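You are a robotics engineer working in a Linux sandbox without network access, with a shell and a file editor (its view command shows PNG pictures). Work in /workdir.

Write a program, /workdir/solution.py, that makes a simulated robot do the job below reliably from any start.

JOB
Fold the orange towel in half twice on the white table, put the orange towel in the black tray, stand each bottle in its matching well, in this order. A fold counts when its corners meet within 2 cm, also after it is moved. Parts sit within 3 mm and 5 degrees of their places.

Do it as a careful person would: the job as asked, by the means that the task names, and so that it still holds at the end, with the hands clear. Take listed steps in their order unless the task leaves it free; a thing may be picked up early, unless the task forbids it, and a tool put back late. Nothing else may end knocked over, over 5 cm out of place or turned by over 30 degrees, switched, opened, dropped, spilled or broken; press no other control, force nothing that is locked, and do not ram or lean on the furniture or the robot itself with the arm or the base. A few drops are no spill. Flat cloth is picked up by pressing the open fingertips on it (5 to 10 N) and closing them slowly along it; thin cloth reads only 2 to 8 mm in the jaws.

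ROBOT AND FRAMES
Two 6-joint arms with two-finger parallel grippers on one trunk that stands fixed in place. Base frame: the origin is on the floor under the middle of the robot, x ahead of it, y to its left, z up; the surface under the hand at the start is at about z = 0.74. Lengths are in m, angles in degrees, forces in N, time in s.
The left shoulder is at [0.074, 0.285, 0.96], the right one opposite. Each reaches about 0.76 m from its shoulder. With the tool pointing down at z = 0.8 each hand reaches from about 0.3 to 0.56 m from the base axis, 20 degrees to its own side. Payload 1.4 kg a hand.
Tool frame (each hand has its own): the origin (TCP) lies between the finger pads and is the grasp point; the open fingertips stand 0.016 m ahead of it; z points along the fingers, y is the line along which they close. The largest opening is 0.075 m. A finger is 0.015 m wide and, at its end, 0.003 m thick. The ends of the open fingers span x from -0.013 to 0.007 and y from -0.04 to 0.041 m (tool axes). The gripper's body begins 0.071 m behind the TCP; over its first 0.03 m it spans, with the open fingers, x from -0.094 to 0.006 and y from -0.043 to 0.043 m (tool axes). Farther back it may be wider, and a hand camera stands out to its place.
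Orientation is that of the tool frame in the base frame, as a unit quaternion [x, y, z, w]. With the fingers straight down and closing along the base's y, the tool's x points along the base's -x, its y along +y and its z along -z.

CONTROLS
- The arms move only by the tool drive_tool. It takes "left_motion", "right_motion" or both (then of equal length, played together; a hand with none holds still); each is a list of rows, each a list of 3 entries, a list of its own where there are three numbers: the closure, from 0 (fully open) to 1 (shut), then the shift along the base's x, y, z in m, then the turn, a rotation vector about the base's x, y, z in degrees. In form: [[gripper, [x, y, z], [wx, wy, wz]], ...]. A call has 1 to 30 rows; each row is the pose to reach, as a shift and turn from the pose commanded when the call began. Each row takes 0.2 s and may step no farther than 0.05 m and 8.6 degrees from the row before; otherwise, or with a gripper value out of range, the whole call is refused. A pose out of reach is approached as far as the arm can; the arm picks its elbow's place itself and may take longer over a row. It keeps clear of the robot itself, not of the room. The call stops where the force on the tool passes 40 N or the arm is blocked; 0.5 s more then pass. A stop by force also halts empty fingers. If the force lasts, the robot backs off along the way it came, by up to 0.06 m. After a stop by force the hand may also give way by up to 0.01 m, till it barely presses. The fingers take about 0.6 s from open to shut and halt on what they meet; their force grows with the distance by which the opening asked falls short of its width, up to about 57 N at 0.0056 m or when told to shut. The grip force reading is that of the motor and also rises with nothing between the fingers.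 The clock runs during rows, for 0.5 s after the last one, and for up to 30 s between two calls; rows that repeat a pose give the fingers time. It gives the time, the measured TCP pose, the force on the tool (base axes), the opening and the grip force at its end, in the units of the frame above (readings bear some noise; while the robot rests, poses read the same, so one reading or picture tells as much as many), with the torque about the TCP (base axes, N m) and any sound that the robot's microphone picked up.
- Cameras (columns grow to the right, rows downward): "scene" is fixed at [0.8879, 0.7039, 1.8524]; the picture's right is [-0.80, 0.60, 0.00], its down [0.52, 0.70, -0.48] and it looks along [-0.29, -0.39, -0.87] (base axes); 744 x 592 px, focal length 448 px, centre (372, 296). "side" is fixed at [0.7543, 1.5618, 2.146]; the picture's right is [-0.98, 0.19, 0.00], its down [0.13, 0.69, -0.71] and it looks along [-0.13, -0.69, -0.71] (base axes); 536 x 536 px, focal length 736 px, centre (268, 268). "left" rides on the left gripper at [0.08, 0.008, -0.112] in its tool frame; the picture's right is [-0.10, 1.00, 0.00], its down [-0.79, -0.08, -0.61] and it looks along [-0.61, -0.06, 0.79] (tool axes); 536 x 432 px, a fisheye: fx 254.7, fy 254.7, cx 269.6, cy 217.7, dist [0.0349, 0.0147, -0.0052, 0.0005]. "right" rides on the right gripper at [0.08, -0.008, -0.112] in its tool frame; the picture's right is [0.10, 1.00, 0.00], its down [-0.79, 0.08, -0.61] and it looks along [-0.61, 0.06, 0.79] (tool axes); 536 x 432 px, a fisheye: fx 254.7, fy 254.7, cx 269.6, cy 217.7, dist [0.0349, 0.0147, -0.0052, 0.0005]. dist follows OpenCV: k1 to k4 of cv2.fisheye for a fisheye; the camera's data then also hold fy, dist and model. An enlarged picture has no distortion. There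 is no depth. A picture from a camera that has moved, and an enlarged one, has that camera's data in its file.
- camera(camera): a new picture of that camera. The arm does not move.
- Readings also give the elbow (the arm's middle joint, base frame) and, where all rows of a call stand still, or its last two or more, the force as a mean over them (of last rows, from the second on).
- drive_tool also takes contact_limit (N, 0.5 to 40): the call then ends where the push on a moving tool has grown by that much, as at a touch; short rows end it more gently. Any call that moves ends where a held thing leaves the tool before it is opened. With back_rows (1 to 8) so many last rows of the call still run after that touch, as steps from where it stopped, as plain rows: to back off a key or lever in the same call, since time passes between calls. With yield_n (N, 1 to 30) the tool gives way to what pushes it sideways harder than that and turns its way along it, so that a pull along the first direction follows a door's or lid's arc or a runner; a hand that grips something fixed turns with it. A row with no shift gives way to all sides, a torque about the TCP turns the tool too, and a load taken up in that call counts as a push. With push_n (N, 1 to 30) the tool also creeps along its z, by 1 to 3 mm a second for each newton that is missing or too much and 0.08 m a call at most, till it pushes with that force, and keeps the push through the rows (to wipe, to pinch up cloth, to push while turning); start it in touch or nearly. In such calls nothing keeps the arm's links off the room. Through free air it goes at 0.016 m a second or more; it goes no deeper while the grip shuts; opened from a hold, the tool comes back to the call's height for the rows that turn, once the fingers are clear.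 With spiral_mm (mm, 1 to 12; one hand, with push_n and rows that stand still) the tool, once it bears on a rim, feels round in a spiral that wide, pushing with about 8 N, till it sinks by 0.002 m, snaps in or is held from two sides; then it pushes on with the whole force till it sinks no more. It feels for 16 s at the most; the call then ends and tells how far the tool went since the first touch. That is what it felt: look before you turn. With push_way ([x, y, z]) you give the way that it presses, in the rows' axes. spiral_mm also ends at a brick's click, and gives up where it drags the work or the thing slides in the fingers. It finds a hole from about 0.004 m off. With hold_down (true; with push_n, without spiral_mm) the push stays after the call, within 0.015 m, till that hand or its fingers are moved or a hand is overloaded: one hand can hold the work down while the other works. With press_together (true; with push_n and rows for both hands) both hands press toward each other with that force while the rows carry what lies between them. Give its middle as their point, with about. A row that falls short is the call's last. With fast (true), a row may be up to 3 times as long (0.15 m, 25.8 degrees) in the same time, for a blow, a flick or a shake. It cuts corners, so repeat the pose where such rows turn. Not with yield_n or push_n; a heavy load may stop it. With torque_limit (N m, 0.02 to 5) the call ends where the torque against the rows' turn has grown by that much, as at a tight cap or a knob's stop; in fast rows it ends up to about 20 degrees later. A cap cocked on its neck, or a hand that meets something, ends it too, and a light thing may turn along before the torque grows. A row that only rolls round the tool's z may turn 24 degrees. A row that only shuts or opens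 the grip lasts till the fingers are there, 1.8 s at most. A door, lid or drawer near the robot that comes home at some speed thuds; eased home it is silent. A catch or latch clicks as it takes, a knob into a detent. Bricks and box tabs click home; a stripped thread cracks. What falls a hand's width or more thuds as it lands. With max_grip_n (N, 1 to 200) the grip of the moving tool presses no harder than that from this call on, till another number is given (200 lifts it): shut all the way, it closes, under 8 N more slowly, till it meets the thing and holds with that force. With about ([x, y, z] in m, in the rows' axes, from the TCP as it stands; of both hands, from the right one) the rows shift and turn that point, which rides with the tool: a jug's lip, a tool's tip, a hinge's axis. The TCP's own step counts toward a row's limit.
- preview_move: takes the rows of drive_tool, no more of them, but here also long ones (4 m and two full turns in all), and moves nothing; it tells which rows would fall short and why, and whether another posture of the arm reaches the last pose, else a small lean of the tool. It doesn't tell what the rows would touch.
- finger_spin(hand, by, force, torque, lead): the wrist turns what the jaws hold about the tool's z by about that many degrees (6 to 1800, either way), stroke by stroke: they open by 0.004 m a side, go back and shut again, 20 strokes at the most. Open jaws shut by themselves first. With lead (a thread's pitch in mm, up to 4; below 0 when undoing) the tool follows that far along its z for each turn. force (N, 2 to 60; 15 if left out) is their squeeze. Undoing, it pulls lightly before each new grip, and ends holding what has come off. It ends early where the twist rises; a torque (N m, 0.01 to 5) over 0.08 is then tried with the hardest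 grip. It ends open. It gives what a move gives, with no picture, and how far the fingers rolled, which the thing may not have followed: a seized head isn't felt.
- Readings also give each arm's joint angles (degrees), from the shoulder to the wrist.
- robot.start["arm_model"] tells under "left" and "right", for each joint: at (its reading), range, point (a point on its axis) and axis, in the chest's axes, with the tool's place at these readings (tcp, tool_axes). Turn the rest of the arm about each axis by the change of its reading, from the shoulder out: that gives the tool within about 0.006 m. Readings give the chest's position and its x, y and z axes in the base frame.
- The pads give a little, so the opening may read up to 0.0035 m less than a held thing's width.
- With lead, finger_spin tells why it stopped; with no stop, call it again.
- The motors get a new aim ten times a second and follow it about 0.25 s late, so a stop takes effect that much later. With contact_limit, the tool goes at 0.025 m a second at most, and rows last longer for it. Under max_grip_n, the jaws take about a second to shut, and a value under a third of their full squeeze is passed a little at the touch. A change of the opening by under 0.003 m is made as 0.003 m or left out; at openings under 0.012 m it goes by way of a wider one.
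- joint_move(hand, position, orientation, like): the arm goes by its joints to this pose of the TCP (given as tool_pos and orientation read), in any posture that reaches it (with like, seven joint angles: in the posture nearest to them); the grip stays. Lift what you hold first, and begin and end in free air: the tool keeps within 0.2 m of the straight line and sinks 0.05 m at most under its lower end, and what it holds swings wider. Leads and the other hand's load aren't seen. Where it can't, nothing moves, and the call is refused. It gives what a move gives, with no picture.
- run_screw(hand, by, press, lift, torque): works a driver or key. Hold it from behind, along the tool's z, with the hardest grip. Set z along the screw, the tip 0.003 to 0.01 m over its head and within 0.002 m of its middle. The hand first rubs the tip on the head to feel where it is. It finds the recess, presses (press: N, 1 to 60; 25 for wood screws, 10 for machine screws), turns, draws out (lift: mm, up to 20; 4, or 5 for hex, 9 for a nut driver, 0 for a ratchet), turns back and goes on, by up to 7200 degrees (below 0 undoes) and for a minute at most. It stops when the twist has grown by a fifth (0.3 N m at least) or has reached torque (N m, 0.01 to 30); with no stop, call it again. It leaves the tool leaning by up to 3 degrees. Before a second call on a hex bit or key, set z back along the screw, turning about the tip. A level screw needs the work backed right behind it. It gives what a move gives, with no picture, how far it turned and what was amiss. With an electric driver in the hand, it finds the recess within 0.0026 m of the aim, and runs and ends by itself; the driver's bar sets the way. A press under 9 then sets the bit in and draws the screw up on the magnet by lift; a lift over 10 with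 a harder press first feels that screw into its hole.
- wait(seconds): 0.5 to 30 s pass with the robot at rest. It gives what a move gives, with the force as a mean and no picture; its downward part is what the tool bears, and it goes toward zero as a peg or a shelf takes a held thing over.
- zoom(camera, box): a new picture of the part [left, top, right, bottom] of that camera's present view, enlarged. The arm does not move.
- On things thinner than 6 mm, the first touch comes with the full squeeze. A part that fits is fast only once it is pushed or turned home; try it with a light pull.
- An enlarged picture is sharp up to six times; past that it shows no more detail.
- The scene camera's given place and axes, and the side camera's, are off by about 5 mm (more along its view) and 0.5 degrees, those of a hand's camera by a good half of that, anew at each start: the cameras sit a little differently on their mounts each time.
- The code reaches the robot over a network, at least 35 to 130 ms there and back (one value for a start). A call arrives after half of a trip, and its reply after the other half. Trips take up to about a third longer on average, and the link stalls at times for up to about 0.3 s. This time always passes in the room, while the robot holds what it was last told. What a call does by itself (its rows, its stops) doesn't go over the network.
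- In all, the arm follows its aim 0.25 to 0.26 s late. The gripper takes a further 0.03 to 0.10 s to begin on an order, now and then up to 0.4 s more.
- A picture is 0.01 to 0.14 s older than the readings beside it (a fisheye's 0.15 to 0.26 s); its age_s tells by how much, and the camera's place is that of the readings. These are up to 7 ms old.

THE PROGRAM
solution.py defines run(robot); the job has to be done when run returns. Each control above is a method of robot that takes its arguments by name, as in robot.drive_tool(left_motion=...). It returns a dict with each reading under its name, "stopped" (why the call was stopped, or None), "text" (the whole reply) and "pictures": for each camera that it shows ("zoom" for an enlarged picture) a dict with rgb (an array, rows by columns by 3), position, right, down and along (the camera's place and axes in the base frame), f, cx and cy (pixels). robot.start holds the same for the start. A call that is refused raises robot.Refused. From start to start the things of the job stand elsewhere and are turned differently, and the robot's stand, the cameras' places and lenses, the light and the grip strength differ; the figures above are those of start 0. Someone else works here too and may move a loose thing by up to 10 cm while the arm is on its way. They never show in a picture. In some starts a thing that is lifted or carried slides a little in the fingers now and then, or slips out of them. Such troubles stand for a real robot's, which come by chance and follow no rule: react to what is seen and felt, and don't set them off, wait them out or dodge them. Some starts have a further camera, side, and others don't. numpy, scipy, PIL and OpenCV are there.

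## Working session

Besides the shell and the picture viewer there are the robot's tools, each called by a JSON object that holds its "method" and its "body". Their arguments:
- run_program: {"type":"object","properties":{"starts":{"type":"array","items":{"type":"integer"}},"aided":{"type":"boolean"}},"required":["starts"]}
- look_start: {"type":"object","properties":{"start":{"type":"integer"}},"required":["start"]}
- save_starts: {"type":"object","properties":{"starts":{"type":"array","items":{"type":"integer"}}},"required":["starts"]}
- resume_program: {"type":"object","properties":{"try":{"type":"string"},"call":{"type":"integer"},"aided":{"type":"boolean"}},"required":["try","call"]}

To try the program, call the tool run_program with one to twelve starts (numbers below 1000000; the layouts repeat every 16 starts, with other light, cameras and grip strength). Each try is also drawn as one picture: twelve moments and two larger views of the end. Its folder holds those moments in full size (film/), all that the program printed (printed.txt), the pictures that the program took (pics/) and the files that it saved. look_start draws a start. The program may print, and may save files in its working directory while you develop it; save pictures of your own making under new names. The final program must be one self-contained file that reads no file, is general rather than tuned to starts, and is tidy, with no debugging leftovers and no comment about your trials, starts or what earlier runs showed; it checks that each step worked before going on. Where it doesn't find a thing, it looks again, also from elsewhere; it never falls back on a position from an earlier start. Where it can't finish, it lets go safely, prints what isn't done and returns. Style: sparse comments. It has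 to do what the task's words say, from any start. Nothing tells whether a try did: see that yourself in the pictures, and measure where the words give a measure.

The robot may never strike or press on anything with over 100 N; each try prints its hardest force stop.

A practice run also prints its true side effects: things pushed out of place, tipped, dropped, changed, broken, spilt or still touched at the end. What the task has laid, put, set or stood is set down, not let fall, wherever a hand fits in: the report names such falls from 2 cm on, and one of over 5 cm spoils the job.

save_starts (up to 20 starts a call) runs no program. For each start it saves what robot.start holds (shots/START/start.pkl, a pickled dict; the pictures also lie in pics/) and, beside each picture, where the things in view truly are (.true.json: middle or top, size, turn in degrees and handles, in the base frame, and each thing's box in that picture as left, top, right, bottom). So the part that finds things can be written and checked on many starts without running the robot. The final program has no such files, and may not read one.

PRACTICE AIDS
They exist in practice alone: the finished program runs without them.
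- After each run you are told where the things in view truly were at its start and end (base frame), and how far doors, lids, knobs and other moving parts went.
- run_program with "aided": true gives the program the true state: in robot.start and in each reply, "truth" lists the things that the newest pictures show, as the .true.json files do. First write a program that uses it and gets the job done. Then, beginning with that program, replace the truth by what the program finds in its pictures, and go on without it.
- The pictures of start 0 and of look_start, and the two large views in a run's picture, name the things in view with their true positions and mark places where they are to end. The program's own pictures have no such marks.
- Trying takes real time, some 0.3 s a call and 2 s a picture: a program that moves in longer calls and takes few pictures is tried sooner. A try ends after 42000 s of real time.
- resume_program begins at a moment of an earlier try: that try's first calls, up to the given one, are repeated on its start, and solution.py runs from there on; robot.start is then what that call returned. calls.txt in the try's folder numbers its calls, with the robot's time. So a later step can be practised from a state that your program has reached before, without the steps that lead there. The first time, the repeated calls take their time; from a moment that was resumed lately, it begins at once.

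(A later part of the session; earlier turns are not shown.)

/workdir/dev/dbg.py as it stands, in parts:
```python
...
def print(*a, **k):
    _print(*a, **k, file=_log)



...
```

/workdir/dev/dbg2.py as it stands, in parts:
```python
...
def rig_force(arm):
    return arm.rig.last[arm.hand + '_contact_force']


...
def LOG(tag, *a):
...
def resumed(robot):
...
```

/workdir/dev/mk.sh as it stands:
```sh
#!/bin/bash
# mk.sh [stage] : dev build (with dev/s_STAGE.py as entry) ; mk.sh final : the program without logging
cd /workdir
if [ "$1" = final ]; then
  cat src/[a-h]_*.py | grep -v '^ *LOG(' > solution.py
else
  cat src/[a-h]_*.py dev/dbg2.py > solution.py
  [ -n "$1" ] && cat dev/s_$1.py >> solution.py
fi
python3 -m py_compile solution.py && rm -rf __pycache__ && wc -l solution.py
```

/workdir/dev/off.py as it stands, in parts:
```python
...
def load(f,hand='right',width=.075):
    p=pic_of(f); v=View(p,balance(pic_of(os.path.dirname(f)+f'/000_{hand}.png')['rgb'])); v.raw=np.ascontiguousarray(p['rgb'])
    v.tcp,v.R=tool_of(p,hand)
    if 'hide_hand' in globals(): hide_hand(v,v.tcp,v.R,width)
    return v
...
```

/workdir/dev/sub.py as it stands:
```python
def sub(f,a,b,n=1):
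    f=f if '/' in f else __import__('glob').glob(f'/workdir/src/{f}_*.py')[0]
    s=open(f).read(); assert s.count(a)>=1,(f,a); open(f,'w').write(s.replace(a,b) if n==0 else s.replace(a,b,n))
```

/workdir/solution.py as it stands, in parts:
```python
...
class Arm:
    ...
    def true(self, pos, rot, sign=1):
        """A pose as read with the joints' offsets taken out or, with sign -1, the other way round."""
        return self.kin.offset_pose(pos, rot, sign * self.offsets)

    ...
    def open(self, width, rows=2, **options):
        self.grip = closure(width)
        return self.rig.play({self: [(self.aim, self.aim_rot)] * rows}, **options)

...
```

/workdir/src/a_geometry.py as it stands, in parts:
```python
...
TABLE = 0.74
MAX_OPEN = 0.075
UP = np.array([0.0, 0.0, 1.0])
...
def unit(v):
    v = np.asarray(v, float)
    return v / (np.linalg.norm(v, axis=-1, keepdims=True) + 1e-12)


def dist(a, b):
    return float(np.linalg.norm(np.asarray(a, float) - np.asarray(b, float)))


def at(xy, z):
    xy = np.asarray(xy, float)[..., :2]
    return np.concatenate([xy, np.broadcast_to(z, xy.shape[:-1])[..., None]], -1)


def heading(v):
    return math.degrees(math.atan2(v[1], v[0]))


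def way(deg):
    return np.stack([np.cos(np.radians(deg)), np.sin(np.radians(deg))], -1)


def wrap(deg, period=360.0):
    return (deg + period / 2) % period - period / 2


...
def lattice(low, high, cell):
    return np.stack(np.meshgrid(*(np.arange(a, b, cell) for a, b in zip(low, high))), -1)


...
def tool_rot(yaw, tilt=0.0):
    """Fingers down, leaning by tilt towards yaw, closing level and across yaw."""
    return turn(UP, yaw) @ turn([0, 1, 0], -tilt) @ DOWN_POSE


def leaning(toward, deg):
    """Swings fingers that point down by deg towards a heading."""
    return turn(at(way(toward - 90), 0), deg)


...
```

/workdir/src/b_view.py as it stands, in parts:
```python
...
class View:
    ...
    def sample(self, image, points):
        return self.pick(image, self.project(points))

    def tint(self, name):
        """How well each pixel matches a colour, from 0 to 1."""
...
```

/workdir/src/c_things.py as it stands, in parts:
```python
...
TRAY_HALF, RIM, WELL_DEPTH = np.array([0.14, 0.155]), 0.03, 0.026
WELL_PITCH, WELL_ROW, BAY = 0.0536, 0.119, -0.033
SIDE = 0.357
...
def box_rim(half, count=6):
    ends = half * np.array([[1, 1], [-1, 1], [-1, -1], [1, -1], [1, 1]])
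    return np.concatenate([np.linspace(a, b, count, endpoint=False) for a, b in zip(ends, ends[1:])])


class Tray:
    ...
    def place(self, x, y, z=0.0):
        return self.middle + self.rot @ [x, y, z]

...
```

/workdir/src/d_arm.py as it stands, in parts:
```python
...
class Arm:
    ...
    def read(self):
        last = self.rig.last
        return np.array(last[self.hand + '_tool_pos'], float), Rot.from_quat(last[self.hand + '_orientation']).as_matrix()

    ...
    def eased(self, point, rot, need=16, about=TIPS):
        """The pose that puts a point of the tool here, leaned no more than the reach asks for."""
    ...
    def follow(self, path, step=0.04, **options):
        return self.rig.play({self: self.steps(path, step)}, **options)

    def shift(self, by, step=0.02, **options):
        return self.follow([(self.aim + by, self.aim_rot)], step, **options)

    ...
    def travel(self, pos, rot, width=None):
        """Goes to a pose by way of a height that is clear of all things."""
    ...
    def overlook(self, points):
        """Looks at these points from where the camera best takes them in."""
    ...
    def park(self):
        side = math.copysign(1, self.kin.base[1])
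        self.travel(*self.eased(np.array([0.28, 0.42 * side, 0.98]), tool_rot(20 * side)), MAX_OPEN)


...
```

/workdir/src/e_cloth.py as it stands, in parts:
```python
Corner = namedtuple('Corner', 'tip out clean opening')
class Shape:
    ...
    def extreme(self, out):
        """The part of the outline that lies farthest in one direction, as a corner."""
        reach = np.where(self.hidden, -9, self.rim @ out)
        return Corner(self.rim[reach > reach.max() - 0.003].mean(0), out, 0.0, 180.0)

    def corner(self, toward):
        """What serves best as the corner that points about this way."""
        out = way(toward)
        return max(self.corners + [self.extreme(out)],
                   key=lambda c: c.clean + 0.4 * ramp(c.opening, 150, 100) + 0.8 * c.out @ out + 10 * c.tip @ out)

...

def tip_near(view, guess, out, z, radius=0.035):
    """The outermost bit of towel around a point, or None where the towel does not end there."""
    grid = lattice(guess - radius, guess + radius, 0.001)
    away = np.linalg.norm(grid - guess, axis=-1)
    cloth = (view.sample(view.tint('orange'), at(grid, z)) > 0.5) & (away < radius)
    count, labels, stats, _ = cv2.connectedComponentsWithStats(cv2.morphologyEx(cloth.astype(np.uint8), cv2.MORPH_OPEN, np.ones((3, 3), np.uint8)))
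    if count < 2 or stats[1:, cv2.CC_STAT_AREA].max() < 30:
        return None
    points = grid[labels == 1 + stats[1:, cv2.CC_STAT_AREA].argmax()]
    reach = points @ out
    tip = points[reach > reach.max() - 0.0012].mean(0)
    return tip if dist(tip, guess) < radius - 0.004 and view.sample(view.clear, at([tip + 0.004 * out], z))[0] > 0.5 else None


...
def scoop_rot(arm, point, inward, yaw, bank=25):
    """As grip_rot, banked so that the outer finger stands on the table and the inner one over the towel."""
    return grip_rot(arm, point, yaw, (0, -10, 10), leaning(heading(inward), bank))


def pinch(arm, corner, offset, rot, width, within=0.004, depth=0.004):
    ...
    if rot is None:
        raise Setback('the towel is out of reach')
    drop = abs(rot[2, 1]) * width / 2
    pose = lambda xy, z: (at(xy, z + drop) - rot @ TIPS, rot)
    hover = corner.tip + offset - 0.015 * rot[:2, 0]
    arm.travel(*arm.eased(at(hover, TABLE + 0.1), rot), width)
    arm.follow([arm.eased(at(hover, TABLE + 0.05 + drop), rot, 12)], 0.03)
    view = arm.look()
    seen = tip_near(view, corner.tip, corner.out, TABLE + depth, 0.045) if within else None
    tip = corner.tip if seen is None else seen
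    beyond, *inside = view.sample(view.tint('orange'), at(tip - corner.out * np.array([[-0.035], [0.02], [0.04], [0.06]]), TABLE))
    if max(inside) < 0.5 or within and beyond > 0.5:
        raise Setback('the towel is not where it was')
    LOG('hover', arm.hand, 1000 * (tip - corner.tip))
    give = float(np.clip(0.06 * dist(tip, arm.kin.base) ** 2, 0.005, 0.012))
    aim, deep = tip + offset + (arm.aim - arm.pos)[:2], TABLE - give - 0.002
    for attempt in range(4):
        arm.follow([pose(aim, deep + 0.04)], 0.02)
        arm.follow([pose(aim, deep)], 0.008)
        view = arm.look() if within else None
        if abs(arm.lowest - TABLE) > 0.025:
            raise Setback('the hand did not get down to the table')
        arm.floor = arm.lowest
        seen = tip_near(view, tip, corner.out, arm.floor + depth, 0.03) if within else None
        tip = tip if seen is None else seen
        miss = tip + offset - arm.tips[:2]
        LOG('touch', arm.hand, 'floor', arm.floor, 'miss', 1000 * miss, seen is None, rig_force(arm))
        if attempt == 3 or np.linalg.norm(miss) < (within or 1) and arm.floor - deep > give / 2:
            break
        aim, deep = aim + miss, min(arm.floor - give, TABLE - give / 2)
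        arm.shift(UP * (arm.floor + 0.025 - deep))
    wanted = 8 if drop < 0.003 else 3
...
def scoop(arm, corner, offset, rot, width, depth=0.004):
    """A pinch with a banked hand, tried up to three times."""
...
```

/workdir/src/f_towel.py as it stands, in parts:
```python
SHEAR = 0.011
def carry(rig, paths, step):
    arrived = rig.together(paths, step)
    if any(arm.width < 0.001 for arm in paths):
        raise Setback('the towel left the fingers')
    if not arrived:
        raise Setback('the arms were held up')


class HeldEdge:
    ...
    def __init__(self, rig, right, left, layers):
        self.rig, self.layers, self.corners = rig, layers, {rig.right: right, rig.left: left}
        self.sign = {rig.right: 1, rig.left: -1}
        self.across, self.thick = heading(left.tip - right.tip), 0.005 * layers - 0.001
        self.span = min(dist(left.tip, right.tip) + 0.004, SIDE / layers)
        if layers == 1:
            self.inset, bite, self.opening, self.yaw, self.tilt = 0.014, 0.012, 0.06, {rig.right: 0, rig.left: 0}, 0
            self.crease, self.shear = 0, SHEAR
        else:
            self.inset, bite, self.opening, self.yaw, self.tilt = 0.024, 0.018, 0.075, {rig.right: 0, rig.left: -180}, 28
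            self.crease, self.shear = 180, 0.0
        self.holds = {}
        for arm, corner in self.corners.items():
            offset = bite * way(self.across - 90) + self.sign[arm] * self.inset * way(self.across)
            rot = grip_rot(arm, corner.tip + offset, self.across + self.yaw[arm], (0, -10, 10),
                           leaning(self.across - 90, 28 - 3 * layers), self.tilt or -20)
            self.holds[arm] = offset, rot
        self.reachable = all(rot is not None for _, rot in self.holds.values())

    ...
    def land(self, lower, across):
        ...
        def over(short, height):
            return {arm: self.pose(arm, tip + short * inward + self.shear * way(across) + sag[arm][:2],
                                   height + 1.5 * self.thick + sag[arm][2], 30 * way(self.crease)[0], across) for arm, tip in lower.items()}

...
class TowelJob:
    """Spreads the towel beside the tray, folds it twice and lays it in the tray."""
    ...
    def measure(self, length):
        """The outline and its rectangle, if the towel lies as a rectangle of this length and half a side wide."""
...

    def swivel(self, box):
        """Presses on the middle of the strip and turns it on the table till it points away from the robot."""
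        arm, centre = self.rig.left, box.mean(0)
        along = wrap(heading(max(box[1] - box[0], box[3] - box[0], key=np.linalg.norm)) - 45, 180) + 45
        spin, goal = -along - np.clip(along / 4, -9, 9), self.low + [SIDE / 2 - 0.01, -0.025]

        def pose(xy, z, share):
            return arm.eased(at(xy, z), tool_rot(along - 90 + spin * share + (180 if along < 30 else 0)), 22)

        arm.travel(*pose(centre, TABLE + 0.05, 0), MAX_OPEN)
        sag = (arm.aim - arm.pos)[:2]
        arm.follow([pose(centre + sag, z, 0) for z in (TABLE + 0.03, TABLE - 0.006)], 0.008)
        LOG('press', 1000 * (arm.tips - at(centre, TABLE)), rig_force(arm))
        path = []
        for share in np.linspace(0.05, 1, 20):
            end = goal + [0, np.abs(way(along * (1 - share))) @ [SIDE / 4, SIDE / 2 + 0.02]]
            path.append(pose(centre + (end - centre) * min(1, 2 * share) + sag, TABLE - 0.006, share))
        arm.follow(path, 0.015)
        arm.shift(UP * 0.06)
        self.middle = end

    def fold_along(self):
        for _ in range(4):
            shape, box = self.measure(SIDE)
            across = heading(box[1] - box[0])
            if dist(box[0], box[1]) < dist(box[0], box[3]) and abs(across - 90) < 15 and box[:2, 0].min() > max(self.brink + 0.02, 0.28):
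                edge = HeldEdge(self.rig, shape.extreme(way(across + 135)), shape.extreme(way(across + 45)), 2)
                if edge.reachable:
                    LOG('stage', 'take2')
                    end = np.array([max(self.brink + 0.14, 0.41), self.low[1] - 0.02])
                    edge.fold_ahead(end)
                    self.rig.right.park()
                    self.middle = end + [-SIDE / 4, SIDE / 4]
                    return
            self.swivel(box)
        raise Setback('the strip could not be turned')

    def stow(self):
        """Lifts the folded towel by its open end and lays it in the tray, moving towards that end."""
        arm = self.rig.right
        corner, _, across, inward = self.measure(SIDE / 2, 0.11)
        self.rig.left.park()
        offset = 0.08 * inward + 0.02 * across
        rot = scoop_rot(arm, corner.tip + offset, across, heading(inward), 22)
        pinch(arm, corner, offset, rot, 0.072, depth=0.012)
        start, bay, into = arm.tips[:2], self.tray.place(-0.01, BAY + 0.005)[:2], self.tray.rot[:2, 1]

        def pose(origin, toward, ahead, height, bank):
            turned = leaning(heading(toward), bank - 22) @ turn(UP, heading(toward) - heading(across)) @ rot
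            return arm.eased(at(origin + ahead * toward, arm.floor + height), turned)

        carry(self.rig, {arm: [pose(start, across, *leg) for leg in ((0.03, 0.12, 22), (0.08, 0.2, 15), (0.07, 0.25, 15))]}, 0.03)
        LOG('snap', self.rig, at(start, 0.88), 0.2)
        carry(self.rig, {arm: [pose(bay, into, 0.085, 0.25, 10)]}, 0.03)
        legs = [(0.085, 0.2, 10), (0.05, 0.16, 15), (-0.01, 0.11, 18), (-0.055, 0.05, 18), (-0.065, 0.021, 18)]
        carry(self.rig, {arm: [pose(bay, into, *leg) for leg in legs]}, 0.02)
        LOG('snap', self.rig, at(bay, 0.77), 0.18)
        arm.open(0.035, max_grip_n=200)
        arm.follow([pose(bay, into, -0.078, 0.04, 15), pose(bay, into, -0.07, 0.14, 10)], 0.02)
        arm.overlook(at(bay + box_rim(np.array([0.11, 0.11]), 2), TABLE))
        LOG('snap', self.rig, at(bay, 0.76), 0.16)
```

```bash
cd /workdir && cat dev/dbg2.py dev/s_tw.py dev/s_f1.py dev/s_f2.py dev/s_bot.py dev/last.sh dev/lg.sh dev/p.py dev/sn.sh
```

```text
import os, pickle, traceback
np.set_printoptions(precision=4, suppress=True, linewidth=200)
_log = open('log.txt', 'a', buffering=1)
_state = {'t': 0, 'calls': 0, 'pic': 0, 'marks': []}


def rig_force(arm):
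    return arm.rig.last[arm.hand + '_contact_force']


def stack(C):
    M = (1000 * C).round().astype(int)
    if max(dist(p, q) for p in C for q in C) < 0.1:
        M = M[np.argsort(M[:, 2])]
        return ('ALL', round(1000 * max(dist(p[:2], q[:2]) for p in C for q in C)), M[0].tolist(), (M[1:] - M[0]).tolist())
    M = M[np.argsort(M[:, 1])]
    out = []
    for pair in (M[:2], M[2:]):
        pair = pair[np.argsort(pair[:, 2])]
        out += [pair[0].tolist(), (pair[1] - pair[0]).tolist()]
    return out


NAMES = {'green': 'wax', 'yellow': 'compound', 'blue': 'sealant', 'red': 'polish', 'white': 'glaze'}


def true_of(name):
    return next((t for t in _state.get('all', []) if t['name'] == name and 'centre' in t), None)


def _fmt(a):
    if isinstance(a, Bottle):
        t = true_of(NAMES[a.colour] + ' bottle')
        return f'foot {_fmt(1000 * a.foot)} err {t and _fmt(1000 * (a.point(a.height / 2) - t["centre"]))}'
    if isinstance(a, (float, np.floating)):
        return f'{a:.4f}'
    if isinstance(a, np.ndarray) and a.size and np.abs(a).max() > 1.5:
        return str(a.round(1))
    if isinstance(a, (list, tuple)):
        return '(' + ' '.join(_fmt(b) for b in a) + ')'
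    return str(a)


def LOG(tag, *a):
    if tag == 'call':
        arm, astray = a
        known = ('time', 'left_', 'right_', 'chest', 'left joints', 'right joints', 'stops so far')
        ex = ' | '.join(l for l in arm.rig.last['text'].split('\n') if not l.startswith(known))
        if not (ex or astray):
            return
        a = (arm.hand, 'astray' if astray else '', 1000 * (arm.pos - arm.aim), round(angle(arm.rot, arm.aim_rot), 1), ex[:160])
    if tag in ('shape', 'pull'):
        _state['marks'].append((_state['pic'], tag, (a[0].rim, a[0].hidden, [tuple(c) for c in a[0].corners]) if tag == 'shape' else (a[0][1], tuple(a[0][2]), a[0][3])))
        pickle.dump(_state['marks'], open('marks.pkl', 'wb'))
        a = (a[0].area / SIDE ** 2, a[0].hidden.mean(), _state.get('towel')) if tag == 'shape' else (a[0][0], a[0][1], a[0][2].tip, a[0][2].clean, a[0][3])
    if tag == 'keep':
        rig, tray = a
        pickle.dump(({x.hand: (x.offsets, x.mount) for x in (rig.left, rig.right)}, vars(tray)), open(f'/workdir/dev/starts/{start_no()}_cal.pkl', 'wb'))
        return
    if tag == 'hang' and not _state.get('hang'):
        return
    if tag in ('snap', 'hang'):
        tag = 'snap'
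        if not _state.get('aided'):
            return
        rig, P, half = a
        if 'scene' not in _state:
            _state['scene'] = View(rig.robot.start['pictures']['scene'], 255.0)
        v = _state['scene']
        c, h = v.project(P), half * v.f / ((P - v.pos) @ v.rot[:, 2])
        H, W = v.rgb.shape[:2]
        rig.robot.zoom(camera='scene', box=[int(max(0, c[0] - h * W / H)), int(max(0, c[1] - h)), int(min(W, c[0] + h * W / H)), int(min(H, c[1] + h))])
        C = _state.get('corners')
        a = () if C is None else stack(C)
    if tag == 'stub':
        arm, out = a
        seen = tip_near(arm.look(), arm.tips[:2], out, arm.tips[2] + 0.003, 0.04)
        C = _state['corners']
        a = (arm.hand, None if seen is None else 1000 * (seen - arm.tips[:2]), 1000 * (C[np.linalg.norm(C - arm.tips, axis=1).argmin()] - arm.tips))
    if tag == 'landed':
        for arm in (a[0].left, a[0].right)[:3 - len(a)]:
            arm.look([120, 0, 420, 242])
        a = [round(arm.lowest - arm.floor, 4) for arm in (a[0].left, a[0].right)]
    if tag == 'sight':
        b, t = true_of(NAMES[a[-1]] + ' bottle'), true_of('black tray')
        if b and t:
            well = np.array(t['centre']) + turn(UP, t['yaw'] + 90) @ [(a[-2] - 2) * WELL_PITCH, WELL_ROW, 0.015]
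            a = (*a[:-2], 'true', 1000 * (well - at(b['centre'], b['foot_top_z'][0])), b['tilt'])
    if tag == 'placed':
        b, t = true_of(NAMES[a[1]] + ' bottle'), true_of('black tray')
        a = (a[1], b and (b['centre'], b['tilt']), t and (t['centre'], t['yaw']))
    if tag == 'truth':
        a = (*a, _state.get('towel'))
    print(f"[{_state['calls']} p{_state['pic']}]", tag, *map(_fmt, a), file=_log)


class Proxy:
    def __init__(self, robot):
        self._r, self.Refused = robot, robot.Refused
        self.start = robot.start
        _state['aided'] = 'truth' in self.start
        if self.start['time'] > 0.1:
            self.start.update(robot.wait(seconds=0.5))
            _state['aided'] = True
            self.start.update(pickle.load(open(f'/workdir/dev/starts/{start_no()}.pkl', 'rb')))
        else:
            os.makedirs('/workdir/dev/starts', exist_ok=True)
            pickle.dump({k: self.start[k] for k in ('arm_model', 'pictures')}, open(f'/workdir/dev/starts/{start_no()}.pkl', 'wb'))

    def __getattr__(self, name):
        def call(**k):
            r = getattr(self._r, name)(**k)
            _state['calls'] += 1
            _state['t'] = r.get('time', _state['t'])
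            if name in ('camera', 'zoom'):
                _state['pic'] += 1
                _state['all'] = r.get('truth', [])
                for t in r.get('truth', []):
                    if t['name'] == 'orange towel' and 'own_corners' in t:
                        _state['corners'] = np.array(t['own_corners'])
                        _state['towel'] = (1000 * _state['corners'][:, :2]).round().astype(int).tolist(), t['lies_open']
            return r
        return call


def start_no():
    return int(os.getcwd().split('start')[-1].split('_')[0])


def resumed(robot):
    rig = Rig(robot)
    arms, tray = pickle.load(open(f'/workdir/dev/starts/{start_no()}_cal.pkl', 'rb'))
    for arm in (rig.left, rig.right):
        arm.offsets, arm.mount = arms[arm.hand]
        arm.aim, arm.aim_rot = arm.pos, arm.rot
    t = Tray(tray['middle'], 0)
    vars(t).update(tray)
    return rig, t


_run = run


def run(robot):
    try:
        globals().get('stage', _run)(Proxy(robot))
        LOG('end', _state['t'])
    except Exception:
        LOG('crash', traceback.format_exc())
exec(open('/workdir/dev/x_new.py').read())


def stage(robot):
    rig, tray = resumed(robot) if robot.start['time'] > 0.1 else (None, None)
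    if rig is None:
        rig = Rig(robot)
        tray = true_arms(rig)
    job = TowelJob(rig, tray)
    job.fold_across()
    LOG('stage', 'fold2')
    job.fold_along()
    LOG('stage', 'stow')
    job.measure(SIDE / 2)


def stage(robot):
    rig, tray = resumed(robot) if robot.start['time'] > 0.1 else (None, None)
    if rig is None:
        rig = Rig(robot)
        tray = true_arms(rig)
    job = TowelJob(rig, tray)
    job.fold_across()
    LOG('stage', 'fold2')
    job.measure(SIDE, 0.16)
_state['hang'] = True


def stage(robot):
    rig, tray = resumed(robot)
    job = TowelJob(rig, tray)
    job.middle = job.low + [0.11, SIDE / 2]
    LOG('stage', 'fold2')
    job.fold_along()
    LOG('stage', 'stow')
    job.measure(SIDE / 2)


def stage(robot):
    rig = Rig(robot)
    tray = true_arms(rig)
    LOG('stage', 'bottles')
    BottleJob(rig, tray).stand_all()
#!/bin/bash
# last.sh [pattern] : log of the newest run
d=$(ls -d /workdir/runs/[0-9]* | sort -V | tail -1); echo $d; grep -E "${1:-.}" $d/log.txt | grep -v '^    [~a-z]' | sed 's/\b0\.\([0-9][0-9][0-9][0-9]\)/.\1/g; s/\.0000//g' | cut -c1-${W:-140} | tail -n ${N:-40}
#!/bin/bash
# lg.sh RUN FROM PATTERN [starts]
cd /workdir/runs; r=$1; f=$2; p=$3; shift 3
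for d in $(if [ $# = 0 ]; then ls -d ${r}_start* | sort -V; else for s in $@; do echo ${r}_start$s; done; fi); do echo "== $d"; sed -n "/$f/,\$p" $d/log.txt | grep -E "$p|Setback|Error|Refused" | grep -v '^  ' | sed 's/\b0\.\([0-9][0-9][0-9][0-9]\)/.\1/g; s/\.0000//g' | cut -c1-${W:-150}; done
# p.py cols width RUN:START n n a-b ... : montage of pictures by ordinal
exec(open('/workdir/dev/off.py').read())
ims=[]
for a in sys.argv[3:]:
    if ':' in a: P,name=pics(a),a; continue
    r=[int(v) for v in a.split('-')]
    for n in range(r[0],min(r[-1]+1,len(P))):
        im=np.ascontiguousarray(cv2.imread(P[n])[...,::-1]); w=int(sys.argv[2])
        im=cv2.resize(im,(w,im.shape[0]*w//im.shape[1]),interpolation=cv2.INTER_AREA)
        cv2.putText(im,f'{name} p{n}',(3,14),0,.5,(0,255,255),1); ims.append(im)
save(ims,int(sys.argv[1]))
#!/bin/bash
# sn.sh cols width [from] : the snaps of the newest run
d=$(ls -d /workdir/runs/[0-9]* | sort -V | tail -1); r=$(basename $d | sed 's/_start/:/')
python3 /workdir/dev/p.py $1 $2 $r $(grep '\] snap' $d/log.txt | sed 's/.* p\([0-9]*\)\].*/\1/' | tail -n +${3:-1})
```

View /workdir/start0/pics/000_scene.png

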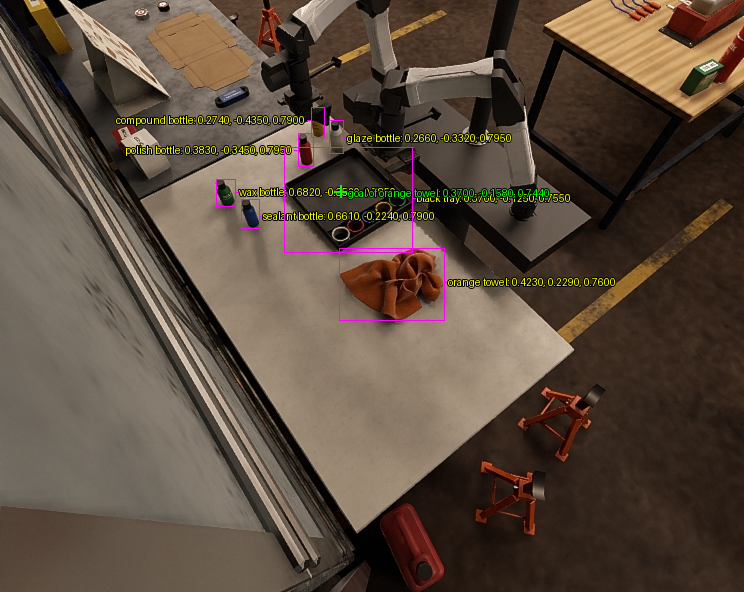

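```bash
cd /workdir && W=200 dev/lg.sh 064 'stage fold2' '.' 11; cat dev/x_new.py | head -50; ls runs/064_start11; python3 dev/p.py 4 400 064:11 $(grep '\] snap' runs/064_start11/log.txt | sed 's/.* p\([0-9]*\)\].*/\1/' | tail -n 8)
```

```text
== 064_start11
[53 p14] stage fold2
[56 p15] shape .5104  (((402 494) (366 146) (365 135) (395 491)) .5200)
[56 p15] oblong (.1877 .3651) .9489 84.5235
[57 p16] snap (365 135 743) (1 11 11) (395 491 745) (7 3 6)
[59 p16] press [1.3 0.5 7.6] (-2.7000 -.8000 5.1000)
[67 p18] shape .4816  (((708 311) (370 308) (359 308) (704 317)) .5000)
[67 p18] oblong (.1795 .3674) .9308 91.1660
[68 p19] snap (359 308 743) (11 0 11) (704 317 745) (4 -6 4)
[68 p19] stage take2
[73 p20] mount right [-3.8 -2.7  0. ] 1
[73 p20] hover right [2.8 4. ]
[77 p21] touch right floor .7468 miss [ 0.2 -9.4] False (-5.6000 -6.8000 9.8000)
[82 p22] touch right floor .7470 miss [ .4312 -.2953] False (-1.8000 -2.4000 7.6000)
[83 p22] shut right [ 5.6 13.1  6.8] (-1.5000 -1.8000 4.3000)
[84 p22] held right .0041
[88 p23] hover left [-7.  -6.7]
[92 p24] touch left floor .7437 miss [-0.7  8.8] False (-4.3000 2.1000 13.4000)
[97 p25] touch left floor .7439 miss [-0.   2.2] False (-2.3000 1.1000 7.6000)
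[98 p25] shut left [11.2 -2.8  6.5] (-.3000 .1000 5.8000)
[99 p25] held left .0041
[102 p26] snap (298 278 981) (-3 -1 15) (463 295 745) (4 -6 4)
[104 p27] snap (342 280 871) (4 -1 15) (463 295 745) (4 -6 4)
[106 p28] lower right [.4713 .1146] (([.4827 .1155] .9146))
[108 p29] lower left [.4713 .2904] (([.4655 .2941] .7639))
[108 p29] edge .1794 95.5110
[112 p30] lower right [ 5.7 -8.7] [0.7 1.8 0.5]
[114 p31] lower left [3.  7.2] [ 0.2  1.2 -4.7]
[115 p31] tips ([-16.5  26.9  29.1] [ -9.5 -26.6  28.6])
[116 p32] snap ALL 21 (467 297 745) ((4 -6 4) (-16 -11 22) (-11 -11 36))
[119 p33] snap ALL 21 (467 298 744) ((4 -6 5) (15 -11 8) (-6 -10 16))
[120 p33] stage stow
[126 p35] shape .2668  (((471 292) (482 287) (461 288) (467 298)) .2700)
[126 p35] oblong (.1876 .1926) .9411 94.9542
[127 p36] snap ALL 21 (467 298 744) ((4 -6 5) (15 -11 8) (-6 -10 16))
[127 p36] end 459.5000


def ridge(arm, target, rot, width, locate=None, within=0.003, force=8):
    drop = abs(rot[2, 1]) * width / 2
    pose = lambda xy, z: (at(xy, z + drop) - rot @ TIPS, rot)
    arm.travel(*arm.eased(at(target, TABLE + 0.1), rot), width)
    arm.follow([pose(target, TABLE + 0.05)], 0.03)
    if locate:
        seen = locate(arm.look(), TABLE)
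        LOG('hover', arm.hand, None if seen is None else 1000 * (seen - target))
        target = target if seen is None else seen
    give = float(np.clip(0.06 * dist(target, arm.kin.base) ** 2, 0.005, 0.012))
    aim, deep = target + (arm.aim - arm.pos)[:2], TABLE - give
    for attempt in range(4):
        arm.follow([pose(aim, deep + 0.04)], 0.02)
        arm.follow([pose(aim, deep)], 0.008)
        arm.floor = arm.lowest - 0.004
        seen = locate(arm.look(), arm.floor) if locate else None
        target = target if seen is None else seen
        miss = target - arm.tips[:2]
        LOG('touch', arm.hand, 'floor', arm.floor, 'miss', 1000 * miss, seen is None, rig_force(arm))
        if attempt == 3 or np.linalg.norm(miss) < within and arm.lowest - deep > give / 2:
            break
        aim, deep = aim + miss, min(arm.lowest - give, TABLE - give / 2)
        arm.shift(UP * (arm.lowest + 0.025 - deep))
    for _ in range(3):
        if arm.force[2] > force:
            break
        deep, before = deep - 0.004, arm.lowest
        arm.follow([pose(aim, deep)])
        if before - arm.lowest < 0.0015:
            break
    tips = arm.tips
    arm.grip = 1.0
    arm.rig.play({arm: [pose(aim, deep - share * drop) for share in (0.1, 0.35, 0.6, 0.85, 1, 1, 1)]}, max_grip_n=40)
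    LOG('closed', 1000 * (arm.tips - tips))
    arm.follow([pose(aim, arm.floor + 0.02 - drop)], 0.02)
    LOG('held', arm.hand, arm.width)
    return target


def snap(rig, xy, z=0.77, half=0.2):
    LOG('snap', rig, at(xy, z), half)
calls.txt
film
film.png
log.txt
marks.pkl
pics
printed.txt
solution.py
```

View /tmp/m.png

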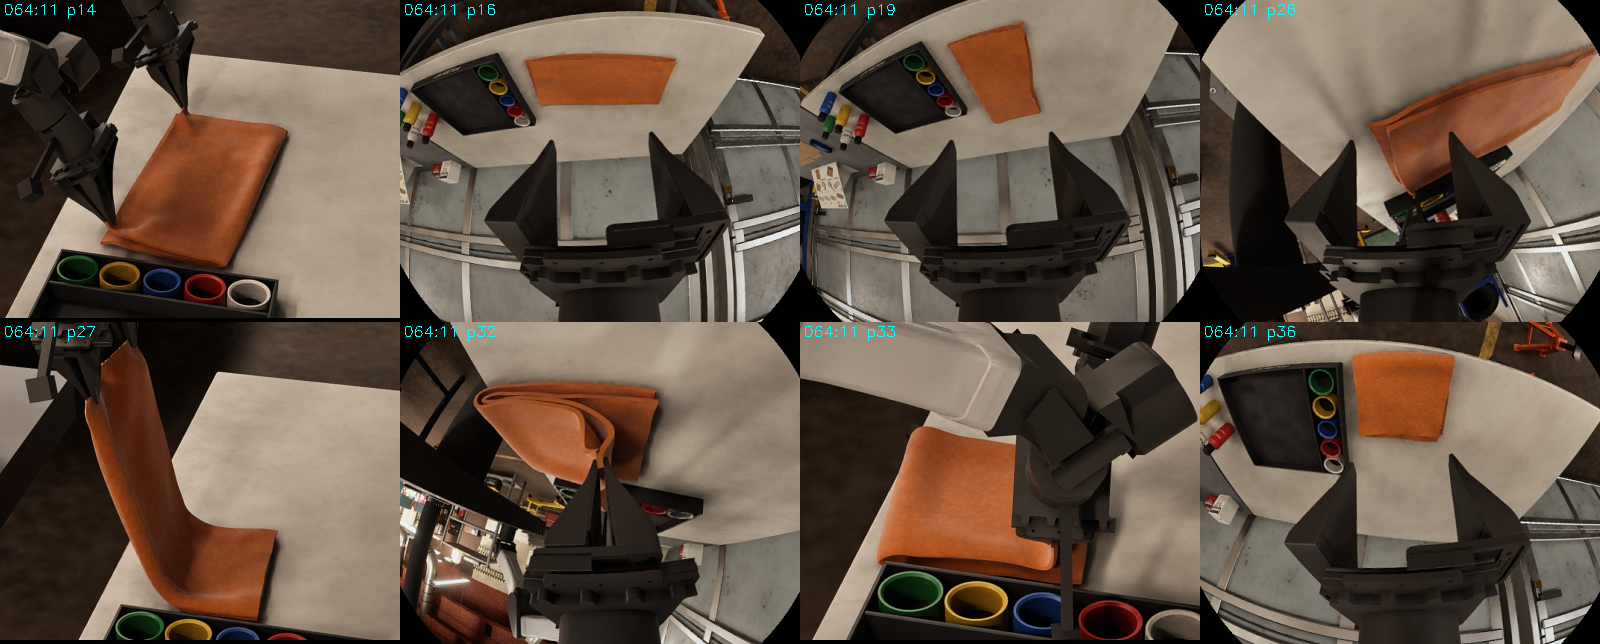

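```bash
cd /workdir/runs && for d in $(ls -d 05[2-9]* 06* | sort -V); do if grep -q 'stage fold1' $d/log.txt; then echo "== $d SHEAR $(grep -m1 '^SHEAR' $d/solution.py)"; sed -n '/stage fold1/,/stage fold2/p' $d/log.txt | grep -E 'shut|tips|snap|lower (l|r).* \[.*\] \[' | tail -n 9 | sed 's/\b0\.\([0-9][0-9][0-9][0-9]\)/.\1/g; s/\.0000//g' | cut -c1-130 | sed 's/^\[[^]]*\] //'; fi; done; python3 - <<'E'
import json,glob
f=sorted(glob.glob('/workdir/shots/0/**/*.true.json',recursive=True))[0]
for t in json.load(open(f)) if isinstance(json.load(open(f)),list) else json.load(open(f)).get('things',[]):
    if 'towel' in t['name']: print(t)
E
```

```text
== 052_start11 SHEAR SHEAR = 0.006
snap (354 134 743) (122 5 125) (379 489 743) (110 -10 113)
lower right [-2.7  2.3] [-2.3 -3.4 -2.3]
lower left [-1.2 -0.8] [ 1.7  1.6 -4.7]
snap (354 134 743) (34 -3 63) (379 489 743) (39 -12 48)
lower right [ 0.8 -0.2] [-2.9 -4.3 -2.6]
snap (354 134 743) (14 -2 29) (383 490 743) (19 -12 11)
tips ([12.3  8.  12.6] [  9.1 -22.4  12.8])
snap (346 136 743) (14 -5 23) (379 489 743) (14 -12 7)
snap (338 132 743) (11 -8 10) (381 488 743) (7 -13 6)
== 053_start3 SHEAR SHEAR = 0.006
lower right [-1.7  4.3] [-1.4 -3.8  5.4]
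lower left [-1.2 -0.8] [ 0.5  4.  -0.2]
snap (348 89 744) (39 13 49) (340 443 743) (37 -10 53)
lower right [-0.2 -0.2] [-2.8 -5.2  0.4]
lower left [-1.2 -0.8] [ 0.1  5.1 -0.2]
snap (348 89 744) (21 13 28) (339 442 743) (21 -8 21)
tips ([ 9.1  9.8 10.1] [ 12.2 -19.6  14.5])
snap (343 87 743) (14 13 16) (328 440 743) (20 -7 17)
snap (336 87 743) (12 -1 15) (330 441 743) (14 -7 11)
== 054_start11 SHEAR SHEAR = 0.006
shut right [7.1 8.7 5.9] (-1.4000 -3.3000 5)
shut left [ 3.6 -0.2  3.3] ( -.8000 3.9000)
snap (358 139 743) (118 0 127) (385 495 745) (106 -13 115)
lower right [-1.7  1.3] [-3.  -7.3 -2.5]
lower left [-0.2  1.2] [ 2.7  5.1 -3.4]
snap (358 139 743) (25 -2 62) (385 495 745) (32 -10 50)
tips ([14.  10.4 20.9] [  8.2 -23.8  18.3])
snap (358 139 743) (7 -1 32) (388 495 746) (8 -8 12)
snap (357 140 743) (3 -9 12) (388 495 745) (-3 -10 4)
== 055_start3 SHEAR SHEAR = 0.006
shut right [3.9 7.4 1.5] (-1.5000 -1.6000 3.9000)
shut left [-2.   0.5  9.5] (-.3000 .8000 1.2000)
snap (356 81 743) (76 7 130) (344 435 743) (113 -5 116)
lower right [-1.   2.8] [-1.5 -5.4  2.9]
lower left [-.6667  .6667] [2.7 6.2 1.2]
snap (356 81 743) (27 -3 64) (344 435 743) (29 -10 54)
tips ([11.3 11.8 22.8] [ 13.8 -19.4  17.4])
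snap (356 81 744) (7 -3 36) (344 434 743) (11 -8 17)
snap (356 81 743) (3 -8 12) (345 435 743) (4 -8 11)
== 064_start11 SHEAR SHEAR = 0.011
shut right [6.6 5.5 5.2] (-.7000 -.5000 3.9000)
shut left [11.3  5.8  3.8] (-.9000 -.6000 3.6000)
snap (364 135 743) (116 6 127) (395 491 745) (94 -15 116)
lower right [-1.7  3.3] [-3.1 -1.5 -2.9]
lower left [-2.   0.2] [ 2.   1.  -4.4]
tips ([12.4 24.7 16.6] [12.9 -3.9 19.2])
snap (366 135 743) (4 16 25) (395 491 745) (15 6 17)
snap (365 135 743) (1 11 11) (395 491 745) (7 3 6)
{'name': 'orange towel', 'centre': [0.423, 0.229, 0.76], 'corners': [[0.557, 0.095, 0.746], [0.535, 0.298, 0.781], [0.341, 0.305, 0.747], [0.308, 0.188, 0.743]], 'top_z': 0.813, 'own_corners': [[0.398, 0.278, 0.743], [0.293, 0.218, 0.743], [0.557, 0.095, 0.746], [0.434, 0.325, 0.747]], 'lies_open': 0.35, 'box': [325, 105, 470, 257]}
```

```bash
cd /workdir && cp -r src dev/src_064 && python3 - <<'E'
exec(open('dev/sub.py').read())
sub('e', '''def tip_near(view, guess, out, z, radius=0.035):
    """The outermost bit of towel around a point, or None where the towel does not end there."""
    grid = lattice(guess - radius, guess + radius, 0.001)
    away = np.linalg.norm(grid - guess, axis=-1)
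    cloth = (view.sample(view.tint('orange'), at(grid, z)) > 0.5) & (away < radius)
''', '''def tip_near(view, guess, out, z, radius=0.035, straight=False):
    """The outermost bit of towel around a point, at a corner or on a straight edge; None where the towel does not end there."""
    grid = lattice(guess - radius, guess + radius, 0.001)
    around = (np.linalg.norm(grid - guess, axis=-1) < radius) & (straight * np.abs((grid - guess) @ [-out[1], out[0]]) < 0.004)
    cloth = (view.sample(view.tint('orange'), at(grid, z)) > 0.5) & around
''')
sub('e', "tip_near(view, corner.tip, corner.out, TABLE + depth, 0.045) if", "tip_near(view, corner.tip, corner.out, TABLE + depth, 0.045, corner.opening == 180) if")
sub('e', "tip_near(view, tip, corner.out, arm.floor + depth, 0.03) if", "tip_near(view, tip, corner.out, arm.floor + depth, 0.03, corner.opening == 180) if")
sub('e', "return Corner(self.rim[reach > reach.max() - 0.003].mean(0), out, 0.0, 180.0)", "return Corner(self.rim[reach > reach.max() - 0.003].mean(0), out, 0.0, 170.0)")
sub('f', "self.crease, self.shear = 0, SHEAR", "self.crease, self.shear = 0, {rig.right: SHEAR, rig.left: SHEAR + 0.004}")
sub('f', "self.crease, self.shear = 180, 0.0", "self.crease, self.shear = 180, {rig.right: 0.0, rig.left: 0.007}")
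sub('f', "self.shear * way(across)", "self.shear[arm] * way(across)")
sub('f', "SHEAR = 0.011", "SHEAR = 0.012")
s = open('src/f_towel.py').read()
i, j = s.index("    def swivel("), s.index("    def fold_along(")
s = s[:i] + '''    def slide(self, start, goal, yaw, spin):
        """Presses the open fingers on the middle of the folded towel and moves it over the table, turning it by spin."""
        arm = self.rig.left
        pose = lambda xy, z, share: arm.eased(at(xy, z), tool_rot(yaw + spin * share), 22)
        arm.travel(*pose(start, TABLE + 0.06, 0), MAX_OPEN)
        sag = (arm.aim - arm.pos)[:2]
        arm.follow([pose(start + sag, z, 0) for z in (TABLE + 0.035, TABLE - 0.006)], 0.008)
        LOG('press', 1000 * (arm.tips - at(start, TABLE)), rig_force(arm))
        shares = np.linspace(0, 1, 5 + int(abs(spin) / 6))[1:]
        arm.follow([pose(start + (goal(t) - start) * min(1, 2 * t) + sag, TABLE - 0.006, t) for t in shares], 0.015)
        arm.shift(UP * 0.06)
        self.middle = goal(1)

    def swivel(self, box):
        """Turns the strip till it points away from the robot."""
        along = wrap(heading(max(box[1] - box[0], box[3] - box[0], key=np.linalg.norm)) - 45, 180) + 45
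        goal = lambda t: self.low + [SIDE / 2 - 0.01, np.abs(way(along * (1 - t))) @ [SIDE / 4, SIDE / 2 + 0.02] - 0.025]
        self.slide(box.mean(0), goal, along - 90 + (180 if along < 30 else 0), -along - np.clip(along / 4, -9, 9))

''' + s[j:]
s = s[:s.index("    def stow(")] + '''    def line_up(self):
        """Brings the folded towel square before the tray's side, and gives the middle of the edge that faces it."""
        goal = self.tray.place(-0.015, TRAY_HALF[1] + 0.06 + SIDE / 4)[:2]
        for left in (2, 1, 0):
            box = self.measure(SIDE / 2)[1]
            edge, inward = (box[0] + box[3]) / 2, unit(box[1] + box[2] - box[0] - box[3])
            spin, off = heading(self.tray.rot[:, 1]) - heading(inward), goal - box.mean(0)
            if not left or abs(spin) < 6 and abs(off[0]) < 0.025 and abs(off[1]) < 0.012:
                return Corner(edge, -inward, 1.0, 180.0), dist(box[0], box[1])
            self.slide(box.mean(0), lambda _: goal + 0.008 * unit(off), heading(off) % 180 - 90, 1.3 * spin)

    def stow(self):
        """Takes the towel by the edge that faces the tray and draws it over the wells into the tray."""
        arm, (edge, width) = self.rig.right, self.line_up()
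        self.rig.left.park()
        inward, into = heading(-edge.out), heading(self.tray.rot[:, 1])
        rot = scoop_rot(arm, edge.tip - 0.022 * edge.out, -edge.out, inward - 90)
        start = scoop(arm, edge, -0.022 * edge.out, rot, MAX_OPEN, 0.01) - 0.022 * edge.out
        end = self.tray.place(0, BAY - width / 2 + 0.018)[:2]

        def pose(xy, back, height, bank):
            return arm.eased(at(xy + back * way(into), arm.floor + height), leaning(into, bank) @ tool_rot(into - 90))

        LOG('snap', self.rig, at(start + [0, 0.07], 0.77), 0.15)
        beside = self.tray.place(0, TRAY_HALF[1])[:2]
        carry(self.rig, {arm: [pose(start, -0.01, 0.06, 25), pose(beside, 0, 0.1, 25), pose(beside, -0.06, 0.11, 25)]}, 0.02)
        LOG('snap', self.rig, at(beside, 0.79), 0.15)
        carry(self.rig, {arm: [pose(end, 0.08, 0.11, 25)]}, 0.02)
        LOG('snap', self.rig, at(end + [0, 0.13], 0.79), 0.15)
        carry(self.rig, {arm: [pose(end, 0.025, 0.08, 18), pose(end, 0.005, 0.045, 12), pose(end, 0, 0.022, 10)]}, 0.02)
        LOG('snap', self.rig, at(end + [0, 0.08], 0.77), 0.15)
        arm.open(0.03, max_grip_n=200)
        arm.follow([pose(end, -0.004, 0.05, 8), pose(end, 0.01, 0.15, 0)], 0.02)
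        arm.overlook(at(self.tray.place(0, BAY)[:2] + box_rim(np.array([0.11, 0.11]), 2), TABLE))
        LOG('snap', self.rig, at(end + [0, 0.08], 0.76), 0.16)
'''
open('src/f_towel.py', 'w').write(s)
open('dev/s_st.py', 'w').write('''

def stage(robot):
    rig, tray = resumed(robot)
    job = TowelJob(rig, tray)
    job.middle = np.array([max(job.brink + 0.14, 0.41), job.low[1] - 0.02]) + [-SIDE / 4, SIDE / 4]
    LOG('stage', 'stow')
    job.stow()
''')
E
dev/mk.sh st
```

```text
1829 solution.py
```

{"method": "resume_program", "body": {"try": "064_start11", "call": 316, "aided": true}}

```text
start 11: the program ran to its end; ended at 510 s after 43 calls; force stops 0; side effects: none; picture: runs/065_start11/film.png
truly, at the start (base frame, m): orange towel middle [0.482, 0.33, 0.759], its own corners [[0.441, 0.406, 0.744], [0.368, 0.296, 0.743], [0.646, 0.242, 0.745], [0.479, 0.433, 0.747]], 32% lying open; white table top [0.65, 0.115, 0.74], turned -90.0 degrees; black tray top [0.47, -0.108, 0.744], turned -90.0 degrees; glaze bottle middle [0.496, -0.403, 0.795], turned -163.0 degrees; polish bottle middle [0.49, -0.294, 0.795], turned -110.0 degrees; sealant bottle middle [0.338, -0.301, 0.79], turned 148.0 degrees; compound bottle middle [0.413, -0.314, 0.79], turned 54.0 degrees; wax bottle middle [0.42, -0.432, 0.785], turned 91.0 degrees; black tray middle [0.47, -0.075, 0.755], turned -90.0 degrees
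truly, at the end (base frame, m): orange towel middle [0.452, -0.121, 0.759], its own corners [[0.513, -0.021, 0.752], [0.521, -0.02, 0.758], [0.501, -0.02, 0.764], [0.506, -0.012, 0.749]], 25% lying open; white table top [0.65, 0.115, 0.74], turned -90.0 degrees; black tray top [0.47, -0.108, 0.744], turned -90.0 degrees; glaze bottle middle [0.496, -0.403, 0.795], turned -163.0 degrees; polish bottle middle [0.49, -0.294, 0.795], turned -110.0 degrees; sealant bottle middle [0.338, -0.301, 0.79], turned 148.0 degrees; compound bottle middle [0.413, -0.314, 0.79], turned 54.0 degrees; wax bottle middle [0.42, -0.432, 0.785], turned 91.0 degrees; black tray middle [0.47, -0.075, 0.755], turned -90.0 degrees
```

```bash
cd /workdir && dev/last.sh; dev/sn.sh 4 400
```

```text
/workdir/runs/065_start11
[0 p0] stage stow
[6 p2] shape .2660  (((471 292) (482 287) (461 288) (467 298)) .2700)
[6 p2] oblong (.1877 .1927) .9373 95.2172
[7 p3] snap ALL 21 (467 298 744) ((4 -6 5) (15 -11 8) (-6 -10 16))
[9 p3] press [-0.5  0.9 12.8] (-.9000 .3000 7.3000)
[17 p5] shape .2677  (((537 315) (547 309) (526 312) (533 321)) .2700)
[17 p5] oblong (.1890 .1928) .9362 90
[18 p6] snap ALL 21 (533 321 744) ((4 -6 4) (14 -12 8) (-7 -9 16))
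[23 p7] mount right [-3.4 -2.7  0. ] .9333
[23 p7] hover right [0.  7.5]
[27 p8] mount right [-3.4 -3.2  0. ] .9667
[27 p8] touch right floor .7447 miss [ .2501 -.1464] False (-2.6000 -3.6000 4.7000)
[28 p8] shut right [ 7.5 10.6  8.8] (-.1000 -1.7000 4)
[29 p8] held right .0083
[30 p9] snap ALL 21 (534 303 744) ((3 -6 5) (13 -12 8) (-8 -8 16))
[32 p10] snap ALL 22 (504 153 743) ((5 -5 4) (16 -7 7) (-6 -7 14))
[34 p11] snap ALL 21 (506 2 749) ((6 -10 3) (15 -8 9) (-6 -5 15))
[36 p12] snap ALL 20 (506 -13 749) ((7 -9 3) (15 -8 9) (-5 -7 15))
[42 p14] snap ALL 20 (506 -12 749) ((7 -9 3) (15 -8 9) (-5 -8 15))
[42 p14] end 509.6000
```

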